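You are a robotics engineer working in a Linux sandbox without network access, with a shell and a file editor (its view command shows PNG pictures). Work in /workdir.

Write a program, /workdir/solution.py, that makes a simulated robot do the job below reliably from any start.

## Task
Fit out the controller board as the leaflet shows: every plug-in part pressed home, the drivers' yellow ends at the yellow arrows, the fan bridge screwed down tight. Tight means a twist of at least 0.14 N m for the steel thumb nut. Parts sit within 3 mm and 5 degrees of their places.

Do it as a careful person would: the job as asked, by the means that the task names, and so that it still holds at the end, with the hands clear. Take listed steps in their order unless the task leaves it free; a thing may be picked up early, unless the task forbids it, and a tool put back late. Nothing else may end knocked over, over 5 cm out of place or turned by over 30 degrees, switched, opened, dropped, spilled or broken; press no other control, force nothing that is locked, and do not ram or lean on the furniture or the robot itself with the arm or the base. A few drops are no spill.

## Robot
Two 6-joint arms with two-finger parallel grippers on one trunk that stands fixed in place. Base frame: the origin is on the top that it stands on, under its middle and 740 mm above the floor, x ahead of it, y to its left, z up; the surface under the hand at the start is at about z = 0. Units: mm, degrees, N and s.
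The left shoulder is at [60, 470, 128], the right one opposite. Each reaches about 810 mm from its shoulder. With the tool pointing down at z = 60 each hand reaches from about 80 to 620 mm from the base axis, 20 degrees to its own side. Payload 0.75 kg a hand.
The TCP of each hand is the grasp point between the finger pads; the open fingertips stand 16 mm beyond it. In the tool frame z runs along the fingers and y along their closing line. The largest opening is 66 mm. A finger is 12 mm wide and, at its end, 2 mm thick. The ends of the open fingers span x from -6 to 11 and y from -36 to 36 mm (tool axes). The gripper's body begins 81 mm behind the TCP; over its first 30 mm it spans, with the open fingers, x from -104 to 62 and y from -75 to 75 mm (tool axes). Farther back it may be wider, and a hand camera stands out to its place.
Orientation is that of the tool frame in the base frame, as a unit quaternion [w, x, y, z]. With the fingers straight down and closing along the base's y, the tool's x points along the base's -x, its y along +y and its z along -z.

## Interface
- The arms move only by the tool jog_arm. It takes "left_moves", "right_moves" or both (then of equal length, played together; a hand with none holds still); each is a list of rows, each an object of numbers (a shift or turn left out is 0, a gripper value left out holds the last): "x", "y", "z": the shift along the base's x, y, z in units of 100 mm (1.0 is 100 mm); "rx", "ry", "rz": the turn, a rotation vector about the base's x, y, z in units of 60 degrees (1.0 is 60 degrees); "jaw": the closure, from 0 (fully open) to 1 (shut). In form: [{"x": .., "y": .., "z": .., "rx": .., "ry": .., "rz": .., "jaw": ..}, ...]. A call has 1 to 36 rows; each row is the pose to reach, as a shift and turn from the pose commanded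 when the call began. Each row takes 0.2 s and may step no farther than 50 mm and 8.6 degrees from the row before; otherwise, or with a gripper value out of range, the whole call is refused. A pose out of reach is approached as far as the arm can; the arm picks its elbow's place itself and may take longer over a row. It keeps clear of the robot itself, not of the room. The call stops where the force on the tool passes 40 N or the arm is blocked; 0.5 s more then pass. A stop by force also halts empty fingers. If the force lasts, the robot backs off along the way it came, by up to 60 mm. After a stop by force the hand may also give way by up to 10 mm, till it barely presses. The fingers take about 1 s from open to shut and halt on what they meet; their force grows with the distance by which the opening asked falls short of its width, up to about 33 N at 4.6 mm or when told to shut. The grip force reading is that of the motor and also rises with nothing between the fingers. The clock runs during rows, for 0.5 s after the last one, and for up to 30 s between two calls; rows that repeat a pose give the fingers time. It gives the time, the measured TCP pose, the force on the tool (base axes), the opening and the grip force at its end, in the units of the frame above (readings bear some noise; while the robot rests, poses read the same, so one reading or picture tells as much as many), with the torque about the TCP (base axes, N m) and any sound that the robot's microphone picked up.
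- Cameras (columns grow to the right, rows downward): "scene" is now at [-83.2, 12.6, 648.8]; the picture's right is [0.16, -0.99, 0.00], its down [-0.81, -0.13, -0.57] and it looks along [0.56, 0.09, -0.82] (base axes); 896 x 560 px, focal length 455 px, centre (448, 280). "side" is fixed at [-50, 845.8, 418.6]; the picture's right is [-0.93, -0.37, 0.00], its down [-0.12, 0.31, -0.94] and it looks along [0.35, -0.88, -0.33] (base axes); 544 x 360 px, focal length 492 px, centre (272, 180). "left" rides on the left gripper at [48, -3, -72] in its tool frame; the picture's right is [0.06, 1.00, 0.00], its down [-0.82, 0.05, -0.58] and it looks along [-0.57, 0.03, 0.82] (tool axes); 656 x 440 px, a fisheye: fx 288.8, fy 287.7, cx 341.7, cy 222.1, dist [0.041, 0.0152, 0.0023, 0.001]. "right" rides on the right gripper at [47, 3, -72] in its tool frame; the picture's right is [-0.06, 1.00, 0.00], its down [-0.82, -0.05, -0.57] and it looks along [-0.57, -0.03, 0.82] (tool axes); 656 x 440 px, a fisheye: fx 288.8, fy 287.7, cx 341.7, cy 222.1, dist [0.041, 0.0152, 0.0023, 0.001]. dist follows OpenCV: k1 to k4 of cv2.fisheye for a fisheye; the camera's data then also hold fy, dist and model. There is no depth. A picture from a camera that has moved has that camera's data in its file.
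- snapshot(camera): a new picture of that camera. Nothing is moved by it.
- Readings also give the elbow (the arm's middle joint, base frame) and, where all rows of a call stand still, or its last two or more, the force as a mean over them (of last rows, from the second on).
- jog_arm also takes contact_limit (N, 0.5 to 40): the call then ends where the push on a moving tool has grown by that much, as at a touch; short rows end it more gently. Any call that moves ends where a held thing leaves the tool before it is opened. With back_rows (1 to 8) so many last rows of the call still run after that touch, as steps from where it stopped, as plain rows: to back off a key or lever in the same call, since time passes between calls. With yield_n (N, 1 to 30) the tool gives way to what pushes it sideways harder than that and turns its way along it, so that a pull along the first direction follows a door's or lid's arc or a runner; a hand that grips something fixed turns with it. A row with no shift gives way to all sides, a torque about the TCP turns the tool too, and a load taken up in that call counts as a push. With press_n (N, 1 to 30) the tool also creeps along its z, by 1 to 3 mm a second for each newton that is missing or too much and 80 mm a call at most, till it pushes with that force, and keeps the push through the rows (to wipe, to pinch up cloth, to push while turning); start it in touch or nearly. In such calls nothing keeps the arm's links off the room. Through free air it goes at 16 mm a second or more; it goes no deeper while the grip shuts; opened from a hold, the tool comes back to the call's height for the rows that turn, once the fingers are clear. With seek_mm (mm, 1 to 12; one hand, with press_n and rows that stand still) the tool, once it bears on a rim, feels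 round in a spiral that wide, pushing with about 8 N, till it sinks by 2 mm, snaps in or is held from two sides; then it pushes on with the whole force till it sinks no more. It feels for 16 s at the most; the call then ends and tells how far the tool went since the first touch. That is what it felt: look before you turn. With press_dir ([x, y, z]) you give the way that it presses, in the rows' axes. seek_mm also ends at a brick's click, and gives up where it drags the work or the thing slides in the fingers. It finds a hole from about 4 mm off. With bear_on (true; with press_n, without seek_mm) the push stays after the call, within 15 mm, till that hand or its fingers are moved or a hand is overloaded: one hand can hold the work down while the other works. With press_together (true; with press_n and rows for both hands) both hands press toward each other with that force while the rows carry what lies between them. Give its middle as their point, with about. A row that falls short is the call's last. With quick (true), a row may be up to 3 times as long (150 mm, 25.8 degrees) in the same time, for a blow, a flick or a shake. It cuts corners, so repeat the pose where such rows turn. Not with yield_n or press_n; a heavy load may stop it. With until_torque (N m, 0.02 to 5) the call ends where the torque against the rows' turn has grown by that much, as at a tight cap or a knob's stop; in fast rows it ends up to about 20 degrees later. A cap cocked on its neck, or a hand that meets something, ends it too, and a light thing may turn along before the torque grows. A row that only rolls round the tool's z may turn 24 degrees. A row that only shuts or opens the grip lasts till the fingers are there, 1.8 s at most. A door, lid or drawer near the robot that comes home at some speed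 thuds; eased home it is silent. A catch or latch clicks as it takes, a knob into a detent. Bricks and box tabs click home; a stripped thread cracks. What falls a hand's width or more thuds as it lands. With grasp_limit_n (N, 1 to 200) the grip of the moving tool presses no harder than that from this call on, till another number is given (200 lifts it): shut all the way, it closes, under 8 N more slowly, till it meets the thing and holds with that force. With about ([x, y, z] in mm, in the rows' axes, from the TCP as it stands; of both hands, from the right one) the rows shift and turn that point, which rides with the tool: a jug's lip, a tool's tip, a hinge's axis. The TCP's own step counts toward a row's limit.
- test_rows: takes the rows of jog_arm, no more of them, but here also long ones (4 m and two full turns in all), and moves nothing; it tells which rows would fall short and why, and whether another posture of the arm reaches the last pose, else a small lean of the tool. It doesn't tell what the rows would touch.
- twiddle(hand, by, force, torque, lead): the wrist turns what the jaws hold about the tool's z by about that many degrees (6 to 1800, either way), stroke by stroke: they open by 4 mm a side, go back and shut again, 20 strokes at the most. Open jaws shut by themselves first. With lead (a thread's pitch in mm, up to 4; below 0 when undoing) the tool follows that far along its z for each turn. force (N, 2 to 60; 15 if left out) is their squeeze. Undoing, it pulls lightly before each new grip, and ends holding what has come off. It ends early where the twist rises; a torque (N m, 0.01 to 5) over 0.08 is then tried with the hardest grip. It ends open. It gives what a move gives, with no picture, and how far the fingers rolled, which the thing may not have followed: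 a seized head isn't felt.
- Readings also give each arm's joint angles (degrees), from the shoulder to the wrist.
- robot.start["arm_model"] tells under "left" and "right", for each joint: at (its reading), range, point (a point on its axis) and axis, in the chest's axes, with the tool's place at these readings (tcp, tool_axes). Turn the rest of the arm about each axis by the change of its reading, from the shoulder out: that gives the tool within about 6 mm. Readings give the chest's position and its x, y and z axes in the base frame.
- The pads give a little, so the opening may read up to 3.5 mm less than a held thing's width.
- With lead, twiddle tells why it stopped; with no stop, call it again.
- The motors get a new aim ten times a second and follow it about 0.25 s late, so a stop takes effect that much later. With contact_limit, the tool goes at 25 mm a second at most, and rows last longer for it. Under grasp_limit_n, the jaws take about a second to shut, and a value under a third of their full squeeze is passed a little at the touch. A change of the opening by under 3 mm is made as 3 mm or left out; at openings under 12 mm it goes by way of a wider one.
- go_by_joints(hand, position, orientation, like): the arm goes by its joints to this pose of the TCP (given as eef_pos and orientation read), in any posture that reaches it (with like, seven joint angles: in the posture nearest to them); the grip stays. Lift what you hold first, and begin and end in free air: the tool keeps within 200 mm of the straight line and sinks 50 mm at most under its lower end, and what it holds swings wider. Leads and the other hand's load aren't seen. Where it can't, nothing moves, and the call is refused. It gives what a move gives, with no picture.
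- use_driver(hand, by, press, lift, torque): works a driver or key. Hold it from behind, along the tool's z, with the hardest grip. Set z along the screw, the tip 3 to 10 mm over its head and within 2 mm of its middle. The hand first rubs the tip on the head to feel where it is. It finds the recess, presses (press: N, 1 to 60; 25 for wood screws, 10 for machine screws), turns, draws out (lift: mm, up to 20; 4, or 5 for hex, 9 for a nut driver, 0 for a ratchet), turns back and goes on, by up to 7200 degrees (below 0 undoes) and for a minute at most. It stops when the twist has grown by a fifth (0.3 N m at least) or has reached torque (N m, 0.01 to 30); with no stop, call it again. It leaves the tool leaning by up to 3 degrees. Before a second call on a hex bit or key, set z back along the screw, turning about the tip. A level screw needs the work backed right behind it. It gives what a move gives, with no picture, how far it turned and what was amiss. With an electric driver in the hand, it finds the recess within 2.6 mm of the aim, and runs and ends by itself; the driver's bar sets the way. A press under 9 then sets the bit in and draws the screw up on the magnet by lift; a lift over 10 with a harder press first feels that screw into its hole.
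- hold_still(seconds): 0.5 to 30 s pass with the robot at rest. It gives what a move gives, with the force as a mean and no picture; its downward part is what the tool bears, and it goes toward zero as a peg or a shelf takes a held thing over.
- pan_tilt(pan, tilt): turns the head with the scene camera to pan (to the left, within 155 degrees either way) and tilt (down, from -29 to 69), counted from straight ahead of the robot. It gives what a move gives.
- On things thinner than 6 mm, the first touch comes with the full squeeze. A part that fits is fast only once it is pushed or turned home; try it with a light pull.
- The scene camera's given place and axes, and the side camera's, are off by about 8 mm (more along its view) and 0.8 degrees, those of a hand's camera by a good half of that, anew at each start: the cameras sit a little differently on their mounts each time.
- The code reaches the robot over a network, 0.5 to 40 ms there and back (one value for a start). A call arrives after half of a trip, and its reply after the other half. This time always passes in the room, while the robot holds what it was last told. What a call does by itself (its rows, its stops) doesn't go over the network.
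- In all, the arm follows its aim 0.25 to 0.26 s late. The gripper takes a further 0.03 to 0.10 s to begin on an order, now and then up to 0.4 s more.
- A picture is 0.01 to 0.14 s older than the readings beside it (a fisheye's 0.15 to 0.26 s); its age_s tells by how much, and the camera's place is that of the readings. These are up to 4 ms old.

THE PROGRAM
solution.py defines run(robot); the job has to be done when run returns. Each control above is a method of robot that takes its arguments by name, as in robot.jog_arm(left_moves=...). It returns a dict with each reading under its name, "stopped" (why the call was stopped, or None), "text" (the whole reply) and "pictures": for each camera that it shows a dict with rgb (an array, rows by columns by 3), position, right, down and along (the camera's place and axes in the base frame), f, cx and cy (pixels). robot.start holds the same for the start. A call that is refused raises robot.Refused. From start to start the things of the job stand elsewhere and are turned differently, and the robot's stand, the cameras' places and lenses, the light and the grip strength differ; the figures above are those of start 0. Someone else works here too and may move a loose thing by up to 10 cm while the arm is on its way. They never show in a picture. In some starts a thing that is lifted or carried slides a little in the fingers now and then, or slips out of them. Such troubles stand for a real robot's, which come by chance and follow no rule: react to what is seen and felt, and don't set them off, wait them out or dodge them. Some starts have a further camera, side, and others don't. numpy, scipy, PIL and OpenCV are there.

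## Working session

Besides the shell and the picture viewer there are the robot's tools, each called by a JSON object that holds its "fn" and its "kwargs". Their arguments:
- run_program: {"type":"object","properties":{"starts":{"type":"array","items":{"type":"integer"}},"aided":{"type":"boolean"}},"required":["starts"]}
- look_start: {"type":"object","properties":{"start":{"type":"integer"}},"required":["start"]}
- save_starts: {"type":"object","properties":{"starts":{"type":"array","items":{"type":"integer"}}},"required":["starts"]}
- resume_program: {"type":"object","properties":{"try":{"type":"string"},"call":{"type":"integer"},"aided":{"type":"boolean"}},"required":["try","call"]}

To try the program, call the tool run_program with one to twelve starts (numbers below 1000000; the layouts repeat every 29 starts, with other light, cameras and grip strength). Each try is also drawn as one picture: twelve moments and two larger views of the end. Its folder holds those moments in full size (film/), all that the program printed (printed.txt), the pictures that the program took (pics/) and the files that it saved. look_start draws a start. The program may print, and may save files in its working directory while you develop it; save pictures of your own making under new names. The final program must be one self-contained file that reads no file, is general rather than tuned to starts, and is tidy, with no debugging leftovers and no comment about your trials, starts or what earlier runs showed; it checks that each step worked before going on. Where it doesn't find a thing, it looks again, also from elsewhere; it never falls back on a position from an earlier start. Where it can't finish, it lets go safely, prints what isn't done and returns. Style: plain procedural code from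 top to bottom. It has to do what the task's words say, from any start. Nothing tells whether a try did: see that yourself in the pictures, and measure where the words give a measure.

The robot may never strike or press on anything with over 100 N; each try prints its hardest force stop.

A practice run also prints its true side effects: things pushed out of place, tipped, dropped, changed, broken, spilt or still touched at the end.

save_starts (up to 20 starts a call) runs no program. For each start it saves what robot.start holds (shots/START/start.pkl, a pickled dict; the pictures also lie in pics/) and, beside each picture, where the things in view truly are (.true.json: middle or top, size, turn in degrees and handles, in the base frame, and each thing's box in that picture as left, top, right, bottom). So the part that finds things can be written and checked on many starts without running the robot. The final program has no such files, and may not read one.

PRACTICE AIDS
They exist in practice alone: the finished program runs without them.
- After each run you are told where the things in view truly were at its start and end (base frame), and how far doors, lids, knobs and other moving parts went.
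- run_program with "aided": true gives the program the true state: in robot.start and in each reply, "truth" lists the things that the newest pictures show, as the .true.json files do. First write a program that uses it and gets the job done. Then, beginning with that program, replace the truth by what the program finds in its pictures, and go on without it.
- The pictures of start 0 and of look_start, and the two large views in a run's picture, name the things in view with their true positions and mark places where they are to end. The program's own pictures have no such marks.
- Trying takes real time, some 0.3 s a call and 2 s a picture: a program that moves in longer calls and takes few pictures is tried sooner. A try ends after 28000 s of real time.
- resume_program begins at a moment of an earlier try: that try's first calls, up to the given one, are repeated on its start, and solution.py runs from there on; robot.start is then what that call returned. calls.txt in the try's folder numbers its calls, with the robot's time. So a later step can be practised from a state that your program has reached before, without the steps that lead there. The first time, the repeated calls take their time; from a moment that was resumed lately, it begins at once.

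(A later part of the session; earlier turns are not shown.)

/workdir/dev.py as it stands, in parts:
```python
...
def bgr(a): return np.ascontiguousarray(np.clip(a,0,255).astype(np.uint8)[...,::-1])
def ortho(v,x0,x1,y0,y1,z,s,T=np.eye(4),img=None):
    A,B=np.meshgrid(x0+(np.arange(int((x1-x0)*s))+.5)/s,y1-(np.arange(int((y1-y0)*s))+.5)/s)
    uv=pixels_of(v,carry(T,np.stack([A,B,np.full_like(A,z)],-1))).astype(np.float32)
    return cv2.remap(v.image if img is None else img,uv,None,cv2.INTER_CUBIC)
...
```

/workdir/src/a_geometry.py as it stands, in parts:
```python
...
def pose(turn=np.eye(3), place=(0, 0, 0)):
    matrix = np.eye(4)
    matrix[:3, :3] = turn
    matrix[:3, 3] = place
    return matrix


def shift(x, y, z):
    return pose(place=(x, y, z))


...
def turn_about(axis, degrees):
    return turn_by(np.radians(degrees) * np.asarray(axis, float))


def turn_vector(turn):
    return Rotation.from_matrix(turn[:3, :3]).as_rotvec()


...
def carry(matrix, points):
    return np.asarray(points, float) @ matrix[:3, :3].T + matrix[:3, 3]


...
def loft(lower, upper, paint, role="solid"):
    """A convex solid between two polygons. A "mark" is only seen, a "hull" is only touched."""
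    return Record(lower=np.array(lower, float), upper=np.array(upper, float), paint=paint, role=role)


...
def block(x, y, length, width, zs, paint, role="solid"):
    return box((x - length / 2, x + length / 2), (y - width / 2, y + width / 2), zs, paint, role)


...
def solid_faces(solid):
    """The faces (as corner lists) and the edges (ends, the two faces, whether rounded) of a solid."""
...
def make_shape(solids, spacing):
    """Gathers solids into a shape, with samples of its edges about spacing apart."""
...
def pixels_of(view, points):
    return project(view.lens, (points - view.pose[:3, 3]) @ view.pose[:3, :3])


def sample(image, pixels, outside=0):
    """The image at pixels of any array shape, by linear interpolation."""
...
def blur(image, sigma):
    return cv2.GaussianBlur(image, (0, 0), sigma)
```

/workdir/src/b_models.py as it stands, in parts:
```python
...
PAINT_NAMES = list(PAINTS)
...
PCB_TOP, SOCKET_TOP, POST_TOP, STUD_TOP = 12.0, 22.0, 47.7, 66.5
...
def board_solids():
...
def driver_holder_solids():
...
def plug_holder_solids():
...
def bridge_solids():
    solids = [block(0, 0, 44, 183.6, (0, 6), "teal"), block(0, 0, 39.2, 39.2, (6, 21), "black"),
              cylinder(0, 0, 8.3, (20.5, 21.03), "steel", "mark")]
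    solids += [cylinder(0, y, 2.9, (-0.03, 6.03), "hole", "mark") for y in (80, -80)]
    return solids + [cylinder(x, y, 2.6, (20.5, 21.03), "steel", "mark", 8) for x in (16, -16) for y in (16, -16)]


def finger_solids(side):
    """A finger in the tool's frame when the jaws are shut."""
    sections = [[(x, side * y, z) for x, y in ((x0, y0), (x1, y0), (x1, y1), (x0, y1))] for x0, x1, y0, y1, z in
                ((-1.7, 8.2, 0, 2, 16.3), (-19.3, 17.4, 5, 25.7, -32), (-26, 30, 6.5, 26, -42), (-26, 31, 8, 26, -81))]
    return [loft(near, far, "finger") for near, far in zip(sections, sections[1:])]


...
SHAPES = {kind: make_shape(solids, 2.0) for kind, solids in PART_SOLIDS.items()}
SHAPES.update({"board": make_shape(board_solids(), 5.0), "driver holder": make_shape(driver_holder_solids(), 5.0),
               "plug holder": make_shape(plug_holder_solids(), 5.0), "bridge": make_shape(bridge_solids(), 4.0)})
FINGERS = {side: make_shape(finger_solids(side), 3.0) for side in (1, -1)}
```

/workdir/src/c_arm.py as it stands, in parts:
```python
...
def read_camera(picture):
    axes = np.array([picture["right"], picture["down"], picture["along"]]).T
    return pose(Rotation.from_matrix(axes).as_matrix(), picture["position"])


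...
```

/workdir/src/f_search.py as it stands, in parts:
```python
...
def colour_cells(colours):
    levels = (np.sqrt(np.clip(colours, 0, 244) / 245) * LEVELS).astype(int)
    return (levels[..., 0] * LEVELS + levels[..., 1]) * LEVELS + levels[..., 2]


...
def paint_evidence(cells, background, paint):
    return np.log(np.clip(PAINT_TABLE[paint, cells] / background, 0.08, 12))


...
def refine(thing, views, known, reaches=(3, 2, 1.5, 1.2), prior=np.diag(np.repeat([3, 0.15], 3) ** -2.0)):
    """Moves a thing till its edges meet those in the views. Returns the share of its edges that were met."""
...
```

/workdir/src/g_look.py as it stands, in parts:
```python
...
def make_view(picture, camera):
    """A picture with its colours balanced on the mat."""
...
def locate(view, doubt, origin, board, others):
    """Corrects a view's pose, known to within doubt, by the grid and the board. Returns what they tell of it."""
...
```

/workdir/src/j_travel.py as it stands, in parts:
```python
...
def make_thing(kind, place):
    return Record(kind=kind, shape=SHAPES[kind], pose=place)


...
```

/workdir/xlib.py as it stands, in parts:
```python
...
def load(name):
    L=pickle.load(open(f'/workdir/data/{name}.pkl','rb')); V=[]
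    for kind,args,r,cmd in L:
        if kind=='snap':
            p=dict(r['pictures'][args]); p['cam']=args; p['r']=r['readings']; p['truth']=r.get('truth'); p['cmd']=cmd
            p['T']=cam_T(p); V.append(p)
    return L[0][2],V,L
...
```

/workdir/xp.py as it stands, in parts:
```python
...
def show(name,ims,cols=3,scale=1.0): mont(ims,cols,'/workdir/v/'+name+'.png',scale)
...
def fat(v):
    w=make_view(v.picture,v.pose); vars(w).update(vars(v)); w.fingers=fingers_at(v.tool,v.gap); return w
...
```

{"fn": "run_program", "kwargs": {"starts": [4,5,6,7,8,9,10,11], "aided": true}}

```text
start 4: the program crashed; ended at 23 s after 28 calls; force stops 0; side effects: none; picture: runs/018_start4/film.png
truly, at the start (base frame, mm): fan bridge middle [399.0, 69.0, 19.0], turned 99.0 degrees; stepper driver middle [300.0, 348.0, 14.0], turned -92.0 degrees; stepper driver middle [247.0, 300.0, 14.0], turned 170.0 degrees; stepper driver middle [381.0, 362.0, 12.0], turned -22.0 degrees; stepper driver middle [419.0, 312.0, 12.0], turned 87.0 degrees; red fuse middle [146.0, 330.0, 3.0], turned 146.0 degrees; blue fuse middle [182.0, 218.0, 3.0], turned 121.0 degrees; grey relay middle [223.0, 51.0, 9.0], turned 179.0 degrees; memory stick middle [268.0, -34.0, 28.0], turned -90.0 degrees; green terminal plug middle [318.0, 56.0, 7.0], turned 9.0 degrees; orange terminal plug middle [300.0, -65.0, 10.0], turned 28.0 degrees; black terminal plug middle [414.0, -52.0, 5.0], turned 13.0 degrees; steel thumb nut middle [74.0, 254.0, 7.0], turned -135.0 degrees; steel thumb nut middle [124.0, 125.0, 7.0], turned 44.0 degrees; black thumb nut middle [280.0, 630.0, 94.0], turned -90.0 degrees; motor pinion middle [280.0, 595.0, 60.0], turned to 0.0 degrees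 (shut 0.0, open 360.0)
truly, at the end (base frame, mm): fan bridge middle [399.0, 69.0, 19.0], turned 99.0 degrees; stepper driver middle [300.0, 348.0, 14.0], turned -92.0 degrees; stepper driver middle [247.0, 300.0, 14.0], turned 170.0 degrees; stepper driver middle [381.0, 362.0, 12.0], turned -22.0 degrees; stepper driver middle [419.0, 312.0, 12.0], turned 87.0 degrees; red fuse middle [146.0, 330.0, 3.0], turned 146.0 degrees; blue fuse middle [182.0, 218.0, 3.0], turned 121.0 degrees; grey relay middle [223.0, 51.0, 9.0], turned 179.0 degrees; memory stick middle [268.0, -34.0, 28.0], turned -90.0 degrees; green terminal plug middle [318.0, 56.0, 7.0], turned 9.0 degrees; orange terminal plug middle [300.0, -65.0, 10.0], turned 28.0 degrees; black terminal plug middle [414.0, -52.0, 5.0], turned 13.0 degrees; steel thumb nut middle [74.0, 254.0, 7.0], turned -135.0 degrees; steel thumb nut middle [124.0, 125.0, 7.0], turned 44.0 degrees; driver holder middle [290.0, 348.0, 6.0], turned -90.0 degrees; red scrap tray middle [295.0, 472.0, 12.0], turned -90.0 degrees
truly, parts that move: motor pinion turns from 0 (shut) to 360 (open) degrees: 0 at the start, 0 to 0 on the way, 0 at the end
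Traceback (most recent call last):
  File "solution.py", line 7, in run
    maps=relief([*job.surroundings, obstacle([box((-300, 230), (-320, 400), (0, 70), "mat")], place)])
  File "/workdir/src/i_room.py", line 44, in relief
    corners = carry(thing.pose, np.r_[solid.lower, solid.upper])[:, :2] - MAP_CORNER
              ~~~~~^^^^^^^^^^^^^^^^^^^^^^^^^^^^^^^^^^^^^^^^^^^^^
  File "/workdir/src/a_geometry.py", line 63, in carry
    return np.asarray(points, float) @ matrix[:3, :3].T + matrix[:3, 3]
                                       ~~~~~~^^^^^^^^
TypeError: 'NoneType' object is not subscriptable

start 5: the program ran to its end; ended at 50 s after 55 calls; force stops 0; side effects: none; picture: runs/018_start5/film.png
truly, at the start (base frame, mm): fan bridge middle [460.0, 165.0, 23.0], turned -99.0 degrees; stepper driver middle [227.0, 372.0, 18.0], turned -85.0 degrees; stepper driver middle [170.0, 298.0, 14.0], turned -52.0 degrees; stepper driver middle [478.0, 347.0, 12.0], turned 15.0 degrees; stepper driver middle [309.0, 315.0, 14.0], turned 58.0 degrees; red fuse middle [182.0, -30.0, 3.0], turned 163.0 degrees; blue fuse middle [386.0, 263.0, 3.0], turned 136.0 degrees; grey relay middle [441.0, -4.0, 24.0], turned -4.0 degrees; memory stick middle [343.0, -25.0, 28.0], turned -94.0 degrees; green terminal plug middle [197.0, 98.0, 6.0], turned -35.0 degrees; orange terminal plug middle [392.0, 0.0, 12.0], turned 79.0 degrees; black terminal plug middle [447.0, 41.0, 11.0], turned 58.0 degrees; steel thumb nut middle [130.0, 197.0, 7.0], turned -54.0 degrees; steel thumb nut middle [403.0, 339.0, 7.0], turned 177.0 degrees; yellow towel middle [247.0, -194.0, 19.0], its own corners [[304.0, -247.0, 1.0], [344.0, -173.0, 1.0], [125.0,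 -161.0, 1.0], [178.0, -324.0, 1.0]], 27% lying open; driver holder middle [229.0, 346.0, 6.0], turned -85.0 degrees
truly, at the end (base frame, mm): fan bridge middle [460.0, 165.0, 23.0], turned -99.0 degrees; stepper driver middle [227.0, 372.0, 18.0], turned -85.0 degrees; stepper driver middle [170.0, 298.0, 14.0], turned -52.0 degrees; stepper driver middle [478.0, 347.0, 12.0], turned 15.0 degrees; stepper driver middle [309.0, 315.0, 14.0], turned 58.0 degrees; red fuse middle [182.0, -30.0, 3.0], turned 163.0 degrees; blue fuse middle [386.0, 263.0, 3.0], turned 136.0 degrees; grey relay middle [441.0, -4.0, 24.0], turned -4.0 degrees; memory stick middle [343.0, -25.0, 28.0], turned -94.0 degrees; green terminal plug middle [197.0, 98.0, 6.0], turned -35.0 degrees; orange terminal plug middle [392.0, 0.0, 12.0], turned 79.0 degrees; black terminal plug middle [447.0, 41.0, 11.0], turned 58.0 degrees; steel thumb nut middle [130.0, 197.0, 7.0], turned -54.0 degrees; steel thumb nut middle [403.0, 339.0, 7.0], turned 177.0 degrees; red scrap tray middle [295.0, 472.0, 12.0], turned -90.0 degrees; driver holder middle [229.0, 346.0, 6.0], turned -85.0 degrees

start 6: the program crashed; ended at 24 s after 28 calls; force stops 0; side effects: none; picture: runs/018_start6/film.png
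truly, at the start (base frame, mm): fan bridge middle [397.0, 148.0, 22.0], turned -110.0 degrees; stepper driver middle [202.0, 389.0, 13.0], turned -162.0 degrees; stepper driver middle [165.0, 205.0, 12.0], turned 179.0 degrees; stepper driver middle [356.0, 352.0, 14.0], turned -162.0 degrees; stepper driver middle [374.0, 292.0, 11.0], turned -85.0 degrees; red fuse middle [417.0, -91.0, 3.0], turned -101.0 degrees; blue fuse middle [200.0, -84.0, 3.0], turned -177.0 degrees; grey relay middle [155.0, 53.0, 8.0], turned 176.0 degrees; memory stick middle [268.0, -34.0, 28.0], turned -90.0 degrees; green terminal plug middle [302.0, 55.0, 6.0], turned -105.0 degrees; orange terminal plug middle [266.0, -81.0, 6.0], turned -128.0 degrees; black terminal plug middle [348.0, -39.0, 11.0], turned 102.0 degrees; steel thumb nut middle [145.0, 188.0, 7.0], turned -176.0 degrees; steel thumb nut middle [107.0, 44.0, 7.0], turned 75.0 degrees; plug holder middle [290.0, -8.0, 8.0], turned -90.0 degrees; yellow towel middle [247.0, -194.0, 19.0], its own corners [[304.0, -247.0, 1.0], [344.0, -173.0, 1.0], [125.0, -161.0, 1.0], [178.0, -324.0, 1.0]], 27% lying open
truly, at the end (base frame, mm): fan bridge middle [397.0, 148.0, 22.0], turned -110.0 degrees; stepper driver middle [202.0, 389.0, 13.0], turned -162.0 degrees; stepper driver middle [165.0, 205.0, 12.0], turned 179.0 degrees; stepper driver middle [356.0, 352.0, 14.0], turned -162.0 degrees; stepper driver middle [374.0, 292.0, 11.0], turned -85.0 degrees; red fuse middle [417.0, -91.0, 3.0], turned -101.0 degrees; blue fuse middle [200.0, -84.0, 3.0], turned -177.0 degrees; grey relay middle [155.0, 53.0, 8.0], turned 176.0 degrees; memory stick middle [268.0, -34.0, 28.0], turned -90.0 degrees; green terminal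 plug middle [302.0, 55.0, 6.0], turned -105.0 degrees; orange terminal plug middle [266.0, -81.0, 6.0], turned -128.0 degrees; black terminal plug middle [348.0, -39.0, 11.0], turned 102.0 degrees; steel thumb nut middle [145.0, 188.0, 7.0], turned -176.0 degrees; steel thumb nut middle [107.0, 44.0, 7.0], turned 75.0 degrees; driver holder middle [290.0, 348.0, 6.0], turned -90.0 degrees; red scrap tray middle [295.0, 472.0, 12.0], turned -90.0 degrees
Traceback (most recent call last):
  File "solution.py", line 7, in run
    maps=relief([*job.surroundings, obstacle([box((-300, 230), (-320, 400), (0, 70), "mat")], place)])
  File "/workdir/src/i_room.py", line 44, in relief
    corners = carry(thing.pose, np.r_[solid.lower, solid.upper])[:, :2] - MAP_CORNER
              ~~~~~^^^^^^^^^^^^^^^^^^^^^^^^^^^^^^^^^^^^^^^^^^^^^
  File "/workdir/src/a_geometry.py", line 63, in carry
    return np.asarray(points, float) @ matrix[:3, :3].T + matrix[:3, 3]
                                       ~~~~~~^^^^^^^^
TypeError: 'NoneType' object is not subscriptable

start 7: the program ran to its end; ended at 48 s after 55 calls; force stops 0; side effects: none; picture: runs/018_start7/film.png
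truly, at the start (base frame, mm): fan bridge middle [446.0, 249.0, 23.0], turned -96.0 degrees; stepper driver middle [330.0, 365.0, 14.0], turned -19.0 degrees; stepper driver middle [324.0, 296.0, 12.0], turned 35.0 degrees; stepper driver middle [390.0, 373.0, 12.0], turned 12.0 degrees; stepper driver middle [369.0, 268.0, 8.0], turned 179.0 degrees; red fuse middle [384.0, 202.0, 3.0], turned -17.0 degrees; blue fuse middle [146.0, 196.0, 3.0], turned 11.0 degrees; grey relay middle [431.0, -35.0, 8.0], turned 1.0 degrees; memory stick middle [268.0, -34.0, 28.0], turned -90.0 degrees; green terminal plug middle [315.0, 48.0, 10.0], turned 71.0 degrees; orange terminal plug middle [289.0, -93.0, 6.0], turned -63.0 degrees; black terminal plug middle [485.0, 7.0, 5.0], turned 12.0 degrees; steel thumb nut middle [368.0, 162.0, 11.0], turned 140.0 degrees; steel thumb nut middle [128.0, 70.0, 7.0], turned 26.0 degrees; driver holder middle [301.0, 353.0, 6.0], turned -87.0 degrees; red scrap tray middle [295.0, 472.0, 12.0], turned -90.0 degrees
truly, at the end (base frame, mm): fan bridge middle [446.0, 249.0, 23.0], turned -96.0 degrees; stepper driver middle [330.0, 365.0, 14.0], turned -19.0 degrees; stepper driver middle [324.0, 296.0, 12.0], turned 35.0 degrees; stepper driver middle [390.0, 373.0, 12.0], turned 12.0 degrees; stepper driver middle [369.0, 268.0, 8.0], turned 179.0 degrees; red fuse middle [384.0, 202.0, 3.0], turned -17.0 degrees; blue fuse middle [146.0, 196.0, 3.0], turned 11.0 degrees; grey relay middle [431.0, -35.0, 8.0], turned 1.0 degrees; memory stick middle [268.0, -34.0, 28.0], turned -90.0 degrees; green terminal plug middle [315.0, 48.0, 10.0], turned 71.0 degrees; orange terminal plug middle [289.0, -93.0, 6.0], turned -63.0 degrees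; black terminal plug middle [485.0, 7.0, 5.0], turned 12.0 degrees; steel thumb nut middle [368.0, 162.0, 11.0], turned 140.0 degrees; steel thumb nut middle [128.0, 70.0, 7.0], turned 26.0 degrees; driver holder middle [301.0, 353.0, 6.0], turned -87.0 degrees; red scrap tray middle [295.0, 472.0, 12.0], turned -90.0 degrees

start 8: the program ran to its end; ended at 49 s after 55 calls; force stops 0; side effects: none; picture: runs/018_start8/film.png
truly, at the start (base frame, mm): fan bridge middle [404.0, 206.0, 22.0], turned 90.0 degrees; stepper driver middle [288.0, 364.0, 18.0], turned -99.0 degrees; stepper driver middle [218.0, 283.0, 8.0], turned 91.0 degrees; stepper driver middle [338.0, 356.0, 18.0], turned -99.0 degrees; stepper driver middle [373.0, 323.0, 12.0], turned -14.0 degrees; red fuse middle [115.0, -49.0, 3.0], turned -112.0 degrees; blue fuse middle [126.0, 114.0, 3.0], turned -155.0 degrees; grey relay middle [117.0, 186.0, 8.0], turned 112.0 degrees; memory stick middle [268.0, -34.0, 28.0], turned -90.0 degrees; green terminal plug middle [215.0, -3.0, 12.0], turned 125.0 degrees; orange terminal plug middle [284.0, -86.0, 6.0], turned 145.0 degrees; black terminal plug middle [359.0, 39.0, 11.0], turned 115.0 degrees; steel thumb nut middle [134.0, 296.0, 7.0], turned 168.0 degrees; steel thumb nut middle [192.0, 171.0, 8.0], turned 110.0 degrees; driver holder middle [284.0, 339.0, 6.0], turned -99.0 degrees; yellow towel middle [247.0, -194.0, 19.0], its own corners [[304.0, -247.0, 1.0], [344.0, -173.0, 1.0], [125.0, -161.0, 1.0], [178.0, -324.0, 1.0]], 27% lying open
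truly, at the end (base frame, mm): fan bridge middle [404.0, 206.0, 22.0], turned 90.0 degrees; stepper driver middle [288.0, 364.0, 18.0], turned -99.0 degrees; stepper driver middle [218.0, 283.0, 8.0], turned 91.0 degrees; stepper driver middle [338.0, 356.0, 18.0], turned -99.0 degrees; stepper driver middle [373.0, 323.0, 12.0], turned -14.0 degrees; red fuse middle [115.0, -49.0, 3.0], turned -112.0 degrees; blue fuse middle [126.0, 114.0, 3.0], turned -155.0 degrees; grey relay middle [117.0, 186.0, 8.0], turned 112.0 degrees; memory stick middle [268.0, -34.0, 28.0], turned -90.0 degrees; green terminal plug middle [215.0, -3.0, 12.0], turned 125.0 degrees; orange terminal plug middle [284.0, -86.0, 6.0], turned 145.0 degrees; black terminal plug middle [359.0, 39.0, 11.0], turned 115.0 degrees; steel thumb nut middle [134.0, 296.0, 7.0], turned 168.0 degrees; steel thumb nut middle [192.0, 171.0, 8.0], turned 110.0 degrees; driver holder middle [284.0, 339.0, 6.0], turned -99.0 degrees; red scrap tray middle [295.0, 472.0, 12.0], turned -90.0 degrees

start 9: the program ran to its end; ended at 54 s after 55 calls; force stops 0; side effects: none; picture: runs/018_start9/film.png
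truly, at the start (base frame, mm): fan bridge middle [462.0, 158.0, 23.0], turned -85.0 degrees; stepper driver middle [290.0, 374.0, 18.0], turned -90.0 degrees; stepper driver middle [286.0, 287.0, 10.0], turned -90.0 degrees; stepper driver middle [365.0, 353.0, 14.0], turned -46.0 degrees; stepper driver middle [428.0, 303.0, 12.0], turned 12.0 degrees; red fuse middle [295.0, -25.0, 9.0], turned 85.0 degrees; blue fuse middle [481.0, -52.0, 3.0], turned -76.0 degrees; grey relay middle [375.0, 232.0, 8.0], turned -164.0 degrees; memory stick middle [275.0, -25.0, 28.0], turned -96.0 degrees; green terminal plug middle [345.0, 35.0, 12.0], turned 1.0 degrees; orange terminal plug middle [135.0, -76.0, 6.0], turned -134.0 degrees; black terminal plug middle [325.0, -97.0, 5.0], turned -164.0 degrees; steel thumb nut middle [140.0, 343.0, 7.0], turned 107.0 degrees; steel thumb nut middle [163.0, 289.0, 7.0], turned -104.0 degrees; driver holder middle [290.0, 348.0, 6.0], turned -90.0 degrees; red scrap tray middle [295.0, 472.0, 12.0], turned -90.0 degrees
truly, at the end (base frame, mm): fan bridge middle [462.0, 158.0, 23.0], turned -85.0 degrees; stepper driver middle [290.0, 374.0, 18.0], turned -90.0 degrees; stepper driver middle [286.0, 287.0, 10.0], turned -90.0 degrees; stepper driver middle [365.0, 353.0, 14.0], turned -46.0 degrees; stepper driver middle [428.0, 303.0, 12.0], turned 12.0 degrees; red fuse middle [295.0, -25.0, 9.0], turned 85.0 degrees; blue fuse middle [481.0, -52.0, 3.0], turned -76.0 degrees; grey relay middle [375.0, 232.0, 8.0], turned -164.0 degrees; memory stick middle [275.0, -25.0, 28.0], turned -96.0 degrees; green terminal plug middle [345.0, 35.0, 12.0], turned 1.0 degrees; orange terminal plug middle [135.0, -76.0, 6.0],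 turned -134.0 degrees; black terminal plug middle [325.0, -97.0, 5.0], turned -164.0 degrees; steel thumb nut middle [140.0, 343.0, 7.0], turned 107.0 degrees; steel thumb nut middle [163.0, 289.0, 7.0], turned -104.0 degrees; driver holder middle [290.0, 348.0, 6.0], turned -90.0 degrees; red scrap tray middle [295.0, 472.0, 12.0], turned -90.0 degrees

start 10: the program ran to its end; ended at 48 s after 55 calls; force stops 0; side effects: none; picture: runs/018_start10/film.png
truly, at the start (base frame, mm): fan bridge middle [381.0, 166.0, 14.0], turned -89.0 degrees; stepper driver middle [250.0, 360.0, 14.0], turned -116.0 degrees; stepper driver middle [258.0, 318.0, 14.0], turned -170.0 degrees; stepper driver middle [340.0, 374.0, 18.0], turned -90.0 degrees; stepper driver middle [361.0, 282.0, 8.0], turned 90.0 degrees; red fuse middle [75.0, 264.0, 3.0], turned 91.0 degrees; blue fuse middle [422.0, 6.0, 3.0], turned -95.0 degrees; grey relay middle [206.0, -13.0, 14.0], turned 21.0 degrees; memory stick middle [268.0, -34.0, 28.0], turned -90.0 degrees; green terminal plug middle [163.0, 46.0, 6.0], turned 115.0 degrees; orange terminal plug middle [109.0, 21.0, 6.0], turned -89.0 degrees; black terminal plug middle [319.0, -3.0, 11.0], turned -3.0 degrees; steel thumb nut middle [440.0, 279.0, 7.0], turned 101.0 degrees; steel thumb nut middle [124.0, 134.0, 7.0], turned -8.0 degrees; black thumb nut middle [280.0, 630.0, 94.0], turned -90.0 degrees; extruder cover middle [280.0, 620.0, 84.0], turned -90.0 degrees
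truly, at the end (base frame, mm): fan bridge middle [381.0, 166.0, 14.0], turned -89.0 degrees; stepper driver middle [250.0, 360.0, 14.0], turned -116.0 degrees; stepper driver middle [258.0, 318.0, 14.0], turned -170.0 degrees; stepper driver middle [340.0, 374.0, 18.0], turned -90.0 degrees; stepper driver middle [361.0, 282.0, 8.0], turned 90.0 degrees; red fuse middle [75.0, 264.0, 3.0], turned 91.0 degrees; blue fuse middle [422.0, 6.0, 3.0], turned -95.0 degrees; grey relay middle [206.0, -13.0, 14.0], turned 21.0 degrees; memory stick middle [268.0, -34.0, 28.0], turned -90.0 degrees; green terminal plug middle [163.0, 46.0, 6.0], turned 115.0 degrees; orange terminal plug middle [109.0, 21.0, 6.0], turned -89.0 degrees; black terminal plug middle [319.0, -3.0, 11.0], turned -3.0 degrees; steel thumb nut middle [440.0, 279.0, 7.0], turned 101.0 degrees; steel thumb nut middle [124.0, 134.0, 7.0], turned -8.0 degrees; driver holder middle [290.0, 348.0, 6.0], turned -90.0 degrees; red scrap tray middle [295.0, 472.0, 12.0], turned -90.0 degrees

start 11: the program ran to its end; ended at 49 s after 55 calls; force stops 0; side effects: none; picture: runs/018_start11/film.png
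truly, at the start (base frame, mm): fan bridge middle [423.0, 192.0, 23.0], turned -92.0 degrees; stepper driver middle [86.0, 278.0, 12.0], turned 112.0 degrees; stepper driver middle [228.0, 304.0, 14.0], turned -140.0 degrees; stepper driver middle [340.0, 374.0, 18.0], turned -90.0 degrees; stepper driver middle [340.0, 322.0, 18.0], turned -90.0 degrees; red fuse middle [235.0, 40.0, 3.0], turned 12.0 degrees; blue fuse middle [187.0, 89.0, 3.0], turned -61.0 degrees; grey relay middle [92.0, 181.0, 8.0], turned -4.0 degrees; memory stick middle [194.0, -69.0, 28.0], turned -96.0 degrees; green terminal plug middle [318.0, 46.0, 6.0], turned 13.0 degrees; orange terminal plug middle [238.0, -74.0, 18.0], turned -96.0 degrees; black terminal plug middle [385.0, 65.0, 5.0], turned -100.0 degrees; steel thumb nut middle [362.0, 129.0, 7.0], turned 178.0 degrees; steel thumb nut middle [102.0, 303.0, 7.0], turned -123.0 degrees; black thumb nut middle [280.0, 630.0, 94.0], turned -90.0 degrees; red scrap tray middle [295.0, 472.0, 12.0], turned -90.0 degrees
truly, at the end (base frame, mm): fan bridge middle [423.0, 192.0, 23.0], turned -92.0 degrees; stepper driver middle [86.0, 278.0, 12.0], turned 112.0 degrees; stepper driver middle [228.0, 304.0, 14.0], turned -140.0 degrees; stepper driver middle [340.0, 374.0, 18.0], turned -90.0 degrees; stepper driver middle [340.0, 322.0, 18.0], turned -90.0 degrees; red fuse middle [235.0, 40.0, 3.0], turned 12.0 degrees; blue fuse middle [187.0, 89.0, 3.0], turned -61.0 degrees; grey relay middle [92.0, 181.0, 8.0], turned -4.0 degrees; memory stick middle [194.0, -69.0, 28.0], turned -96.0 degrees; green terminal plug middle [318.0, 46.0, 6.0], turned 13.0 degrees; orange terminal plug middle [238.0, -74.0, 18.0], turned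 -96.0 degrees; black terminal plug middle [385.0, 65.0, 5.0], turned -100.0 degrees; steel thumb nut middle [362.0, 129.0, 7.0], turned 178.0 degrees; steel thumb nut middle [102.0, 303.0, 7.0], turned -123.0 degrees; driver holder middle [290.0, 348.0, 6.0], turned -90.0 degrees; red scrap tray middle [295.0, 472.0, 12.0], turned -90.0 degrees
```

```bash
cd /workdir && cat > t17.py <<'EOF'
from xp import *
ims=[]
for st,idx in ((10,(7,8)),(8,(7,8)),(9,(7,8))):
    D=pickle.load(open(f'data/survey_{st}.pkl','rb')); off=(D['grid'])%50-25
    for i in idx: ims.append(bgr(ortho(fat(D['left'][i]),330,510,40,300,6,2.2,T=shift(*off,0))))
show('a',ims[:6],6,0.8)
for o in D['truth']: print(o['name'],o['size'],end='; ')
s=[cv2.imread(f'runs/018_start{k}/pics/000_scene.png') for k in (4,6)]
show('b',[i[150:400,250:620] for i in s],2,2)
EOF
timeout 200 python t17.py 2>&1 | grep -v Warn
```

```text
fan bridge [184.0, 44.0, 21.0]; stepper driver [15.0, 20.0, 23.0]; stepper driver [15.0, 20.0, 23.0]; stepper driver [15.0, 20.0, 23.0]; stepper driver [15.0, 20.0, 23.0]; red fuse [19.0, 5.0, 19.0]; blue fuse [19.0, 5.0, 19.0]; grey relay [23.0, 16.0, 33.0]; memory stick [17.0, 8.0, 43.0]; green terminal plug [20.0, 12.0, 22.0]; orange terminal plug [15.0, 12.0, 22.0]; black terminal plug [10.0, 12.0, 22.0]; steel thumb nut [20.0, 20.0, 13.0]; steel thumb nut [20.0, 20.0, 13.0]; driver holder [100.0, 170.0, 12.0]; red scrap tray [100.0, 170.0, 24.0]; 
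```

View /workdir/v/a.png

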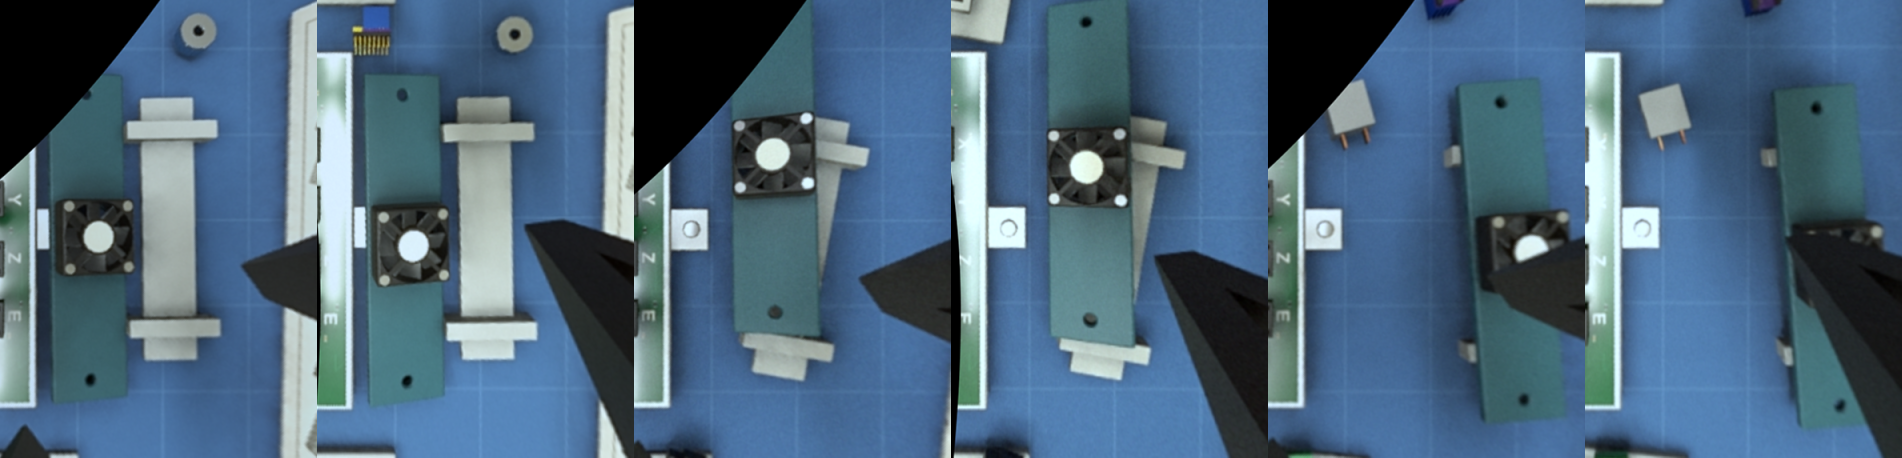

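View /workdir/v/b.png

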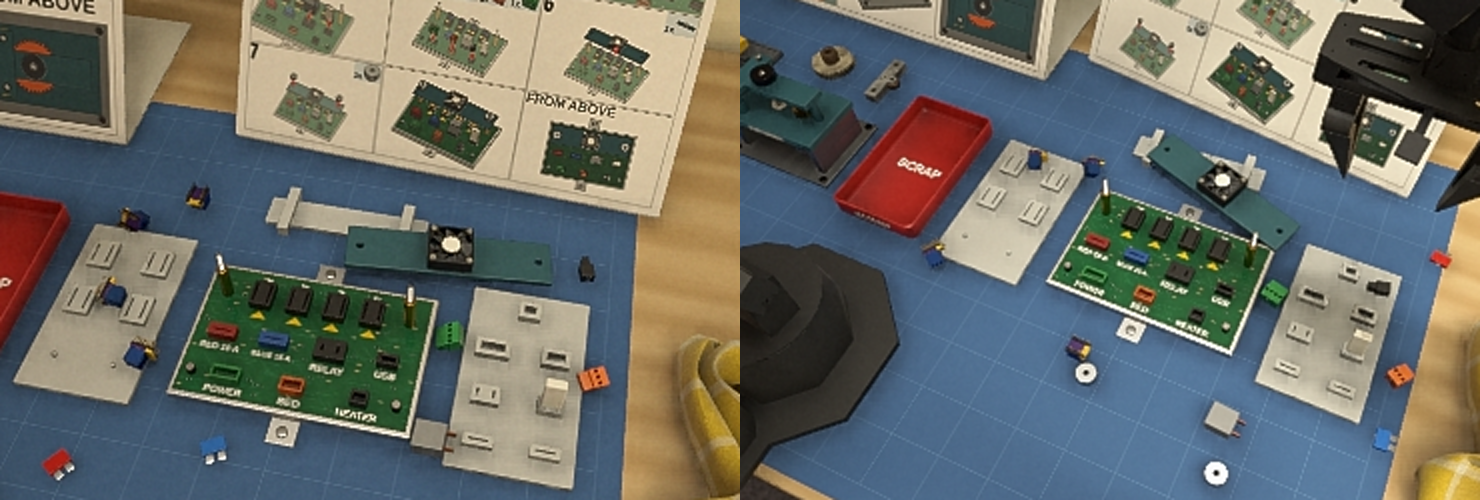

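```bash
cd /workdir && python - <<'EOF'
s=open('src/b_models.py').read()
s=s.replace('''def finger_solids(side):''','''def rest_solids():
    return [block(0, 0, 30, 150, (0, 3), "holder")] + [block(0, y, 50, 10, (0, 12), "holder") for y in (56, -56)]


def tray_solids():
    return [block(0, 0, 170, 100, (0, 2), "tray")] + [block(x, 0, 2, 100, (2, 24), "tray") for x in (84, -84)] \\
        + [block(0, y, 166, 2, (2, 24), "tray") for y in (49, -49)]


def leaflet_solids():
    """A leaning sheet and the room behind it, from its lower edge."""
    return [loft([(0, -210, 0), (200, -210, 0), (200, 210, 0), (0, 210, 0)],
                 [(152, -210, 260), (200, -210, 260), (200, 210, 260), (152, 210, 260)], "paper")]


def finger_solids(side):''')
s=s.replace('''SHAPES.update({"board": make_shape(board_solids(), 5.0), "driver holder": make_shape(driver_holder_solids(), 5.0),
               "plug holder": make_shape(plug_holder_solids(), 5.0), "bridge": make_shape(bridge_solids(), 4.0)})''',
'''SHAPES.update({kind: make_shape(solids, 5.0) for kind, solids in (
    ("board", board_solids()), ("driver holder", driver_holder_solids()), ("plug holder", plug_holder_solids()),
    ("bridge", bridge_solids()), ("rest", rest_solids()), ("tray", tray_solids()), ("leaflet", leaflet_solids()))})''')
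open('src/b_models.py','w').write(s)
EOF
cat > src/k_find.py <<'EOF'


# ---------------------------------------------------------------- finding the large things

CELL = 2.0
GROUND = np.stack(np.meshgrid(np.arange(-40, 640, CELL), np.arange(-200, 620, CELL), indexing="ij"), -1)
ON_THE_MAT = np.diag(np.array([8, 8, 0.3, 0.002, 0.002, 0.1]) ** -2)
FREE = np.diag(np.array([8, 8, 5, 0.08, 0.08, 0.1]) ** -2)


def ground_at(height):
    return np.dstack([GROUND, np.full(GROUND.shape[:2], height)])


def open_pixels(view):
    """Which pixels of a view show something other than its rim and the fingers."""
    mask = view.valid.copy()
    for finger in view.fingers:
        for solid in finger.shape.solids:
            points = np.concatenate([np.linspace(a, b, 8) for a, b, *_ in solid_faces(solid)[1]])
            cv2.fillConvexPoly(mask, cv2.convexHull(pixels_of(view, carry(finger.pose, points)).astype(np.int32)), 0)
    return cv2.erode(mask, np.ones((7, 7)))


def ground_evidence(views, paint, height):
    """For each cell of the ground, how strongly the views speak for this paint at this height."""
    points, total, weights = ground_at(height), 0, 0.05
    for view in views:
        pixels = pixels_of(view, points)
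        cells = colour_cells(sample(view.smooth, pixels))
        weight = sample(open_pixels(view), pixels) * (view.pose[2, 3] / norm(points - view.pose[:3, 3], axis=2)) ** 3
        total = total + weight * paint_evidence(cells, (PAINT_TABLE[0, cells] + PAINT_TABLE[-1, cells]) / 2, PAINT_NAMES.index(paint))
        weights = weights + weight
    return (total / weights).astype(np.float32)


def footprint(solids, place, size, corner):
    mask = np.zeros(size, np.float32)
    for solid in solids:
        corners = (carry(place, solid.lower)[:, :2] - corner) / CELL
        cv2.fillConvexPoly(mask, np.rint(16 * corners[:, ::-1]).astype(np.int32), 1, shift=4)
    return mask


def best_place(evidence, solids, taken=(), yaws=range(-90, 90, 3)):
    """The level pose at which a footprint covers most evidence and has least round it, apart from what is taken."""
    half = int(max(norm(solid.lower, axis=1).max() for solid in solids) / CELL) + 6
    for thing in taken:
        evidence = evidence * (1 - cv2.dilate(footprint(thing.shape.firm, thing.pose, evidence.shape, GROUND[0, 0]), np.ones((3, 3))))
    padded = cv2.copyMakeBorder(evidence, half, half, half, half, cv2.BORDER_CONSTANT)
    best = -np.inf, None
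    for yaw in yaws:
        inside = footprint(solids, pose(turn_about(Z, yaw)), (2 * half + 1,) * 2, -half * CELL)
        scores = cv2.matchTemplate(padded, 2 * inside - cv2.dilate(inside, np.ones((9, 9))), cv2.TM_CCORR)
        if scores.max() > best[0]:
            best = scores.max(), pose(turn_about(Z, yaw), (*GROUND.reshape(-1, 2)[scores.argmax()], 0))
    return best[1]


def best_fit(things, views, known, prior):
    """Of some guesses at a large thing, the one whose edges fit the views best."""
    for thing in things:
        near = sorted(views, key=lambda view: -view_worth(view, thing.pose[:3, 3]))[:5]
        thing.met = refine(thing, near, known, (6, 4, 3, 2, 1.5, 1.2), prior)
    return max(things, key=lambda thing: thing.met)


def view_worth(view, point):
    """How well a view shows a point: its scale there, less where the rim or the fingers are near."""
    if not hasattr(view, "opening"):
        view.opening = blur(open_pixels(view), 8)
    offset = point - view.pose[:3, 3]
    return sample(view.opening, pixels_of(view, point[None]))[0] ** 4 * 200 * (-offset[2]) ** 0.5 / norm(offset) ** 1.5


def place_of_board(views):
    return best_place(ground_evidence(views, "pcb", PCB_TOP), SHAPES["board"].firm[1:2])


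def find_bridge(views, known):
    place = best_place(ground_evidence(views, "teal", 13), SHAPES["bridge"].firm[:1], [t for t in known if t.kind != "rest"])
    guesses = [place @ pose(turn_about(X, tilt), (0, 0, height)) for height, tilt in ((12, 0), (1, 0), (7, 4), (7, -4))]
    return best_fit([make_thing("bridge", guess) for guess in guesses], views, known, FREE)


def find_fixtures(job, views):
    """The leaflet, the tray, the holders, the bridge and its rest, as far as the views show them."""
    white = ground_evidence(views, "holder", 5)
    behind = carry(inverse(job.board.pose), ground_at(0))
    strip = best_place(ground_evidence(views, "paper", 3) * (behind[..., 0] > 150) * (behind[..., 1] < 240),
                       [block(0, 0, 14, 420, (0, 1), "paper")], yaws=range(-15, 16))
    found = [make_thing("leaflet", strip @ shift(-9, 0, 0))]
    white *= (carry(inverse(strip), ground_at(0))[..., 0] < -8) & (behind[..., 1] > -300) & (behind[..., 1] < 260)
    place = best_place(ground_evidence(views, "tray", 10), SHAPES["tray"].firm[:1])
    found.append(best_fit([make_thing("tray", place)], views, [], ON_THE_MAT))
    for _ in range(2):
        place = best_place(white, SHAPES["plug holder"].firm[:1], [job.board, *found])
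        guesses = [make_thing(kind, place @ pose(turn_about(Z, turn))) for kind in ("driver holder", "plug holder") for turn in (0, 180)]
        found.append(best_fit(guesses, views, [job.board], ON_THE_MAT))
    found.append(find_bridge(views, [job.board, *found]))
    place = best_place(white, SHAPES["rest"].firm, [job.board, *found])
    found.append(best_fit([make_thing("rest", place)], views, [job.board, *found], ON_THE_MAT))
    return found
EOF
cat > t18.py <<'EOF'
from xp import *
ims=[]
for st in (0,1,2,3,5,7,8,9,10,11):
    D=pickle.load(open(f'data/survey_{st}.pkl','rb')); off=np.r_[(D['grid'])%50-25,0]
    V=[fat(v) for v in D['left']+D['right']]; t=time.process_time()
    job=Record(board=best_fit([make_thing('board',place_of_board(V))],V,[],ON_THE_MAT))
    F=find_fixtures(job,V)
    print(st,'%.1fs'%(time.process_time()-t),'; '.join('%s %s %.0f m%.2f'%(f.kind[:6],(f.pose[:3,3]-off).round(1 if f.kind=='board' else 0),np.degrees(turn_vector(f.pose)[2]),getattr(f,'met',0)) for f in [job.board]+F))
    pickle.dump([(f.kind,f.pose) for f in [job.board]+F],open(f'data/fix_{st}.pkl','wb'))
    p=D['start']['pictures']['scene']; v=make_view(p,read_camera(p)); locate(v,np.diag(np.r_[8,8,12,.015,.015,.015]**2),D['grid'],job.board,[])
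    im=bgr(v.image*1.2)
    for f in [job.board]+F:
        for q in pixels_of(v,carry(f.pose,f.shape.edges.points)): cv2.circle(im,tuple(q.round().astype(int)),0,(255,0,255))
    c=pixels_of(v,np.array([330.,170,0])).astype(int); ims.append(im[max(0,c[1]-130):c[1]+110,max(0,c[0]-230):c[0]+230])
show('a',ims,4,1)
EOF
timeout 400 python t18.py
```

```text
0 4.5s board [284.7 169.7  -0.1] -0 m0.73; leafle [477. 147.   0.] 0 m0.00; tray [295. 474.  -2.] 0 m0.53; plug h [363. -31.  -0.] 16 m0.74; driver [290. 348.   0.] -0 m0.79; bridge [429. 150.  12.] 1 m0.55; rest [343.  -1.  -0.] -74 m0.04
1 4.8s board [284.7 169.8  -0.2] -0 m0.79; leafle [526. 157.   0.] 1 m0.00; tray [295. 473.  -1.] 0 m0.57; driver [290. 348.   0.] -0 m0.81; plug h [290.  -8.  -0.] 0 m0.78; bridge [422. 173.  11.] -5 m0.68; rest [  49. -109.    0.] -89 m0.21
2 4.8s board [284.8 169.7  -0.2] -0 m0.74; leafle [491.  89.   0.] -3 m0.00; tray [295. 473.  -1.] -0 m0.51; plug h [224. -28.  -0.] 13 m0.76; driver [239. 344.   0.] -1 m0.65; bridge [421. 161.  11.] -0 m0.58; rest [292. 253.   0.] -90 m0.08
3 4.9s board [284.7 169.7  -0.2] -0 m0.68; leafle [513. 162.   0.] 2 m0.00; tray [295. 474.  -1.] 0 m0.50; plug h [183. -24.  -0.] 16 m0.71; driver [290. 348.   0.] -0 m0.69; bridge [443. 157.  11.] 8 m0.55; rest [  33. -109.   -0.] -90 m0.20
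5 5.1s board [284.7 169.7  -0.2] -0 m0.73; leafle [523. 111.   0.] 2 m0.00; tray [295. 473.  -1.] -0 m0.48; driver [229. 346.  -0.] 5 m0.75; plug h [366.  -1.  -0.] -4 m0.70; bridge [460. 164.  12.] -9 m0.56; rest [  36. -109.    0.] -90 m0.19
7 4.5s board [284.8 169.7  -0.2] -0 m0.71; leafle [522. 146.   0.] -1 m0.00; tray [295. 474.  -1.] 0 m0.50; driver [301. 353.   0.] 3 m0.76; plug h [290.  -8.  -0.] 0 m0.75; bridge [445. 248.  12.] -6 m0.55; rest [  45. -109.   -0.] -90 m0.19
8 4.1s board [284.7 169.7  -0.2] -0 m0.73; leafle [516. 120.   0.] -7 m0.00; tray [295. 473.  -1.] 0 m0.50; driver [284. 338.  -0.] -9 m0.70; plug h [290.  -8.  -0.] 0 m0.75; bridge [407. 205.  11.] 0 m0.47; rest [426. 159.   1.] -10 m0.55
9 4.9s board [284.8 169.7  -0.1] -0 m0.72; leafle [526. 178.   0.] -1 m0.00; tray [295. 474.  -1.] 0 m0.54; plug h [300.  -2.  -0.] -6 m0.76; driver [290. 348.   0.] -0 m0.78; bridge [462. 158.  12.] 4 m0.57; rest [  46. -109.   -1.] -90 m0.24
10 5.0s board [284.8 169.7  -0.2] -0 m0.76; leafle [492.  85.   0.] -1 m0.00; tray [295. 473.  -1.] 0 m0.56; plug h [290.  -8.  -0.] 0 m0.76; driver [290. 348.   0.] 0 m0.82; bridge [379. 166.   6.] 1 m0.39; rest [427. 169.   0.] 1 m0.56
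11 4.9s board [284.7 169.7  -0.1] -0 m0.72; leafle [484. 114.   0.] 3 m0.00; tray [295. 474.  -1.] 0 m0.52; plug h [218. -46.  -0.] -6 m0.70; driver [290. 348.   0.] 0 m0.71; bridge [424. 191.  11.] -2 m0.52; rest [232. -12.   0.] 84 m0.10
```

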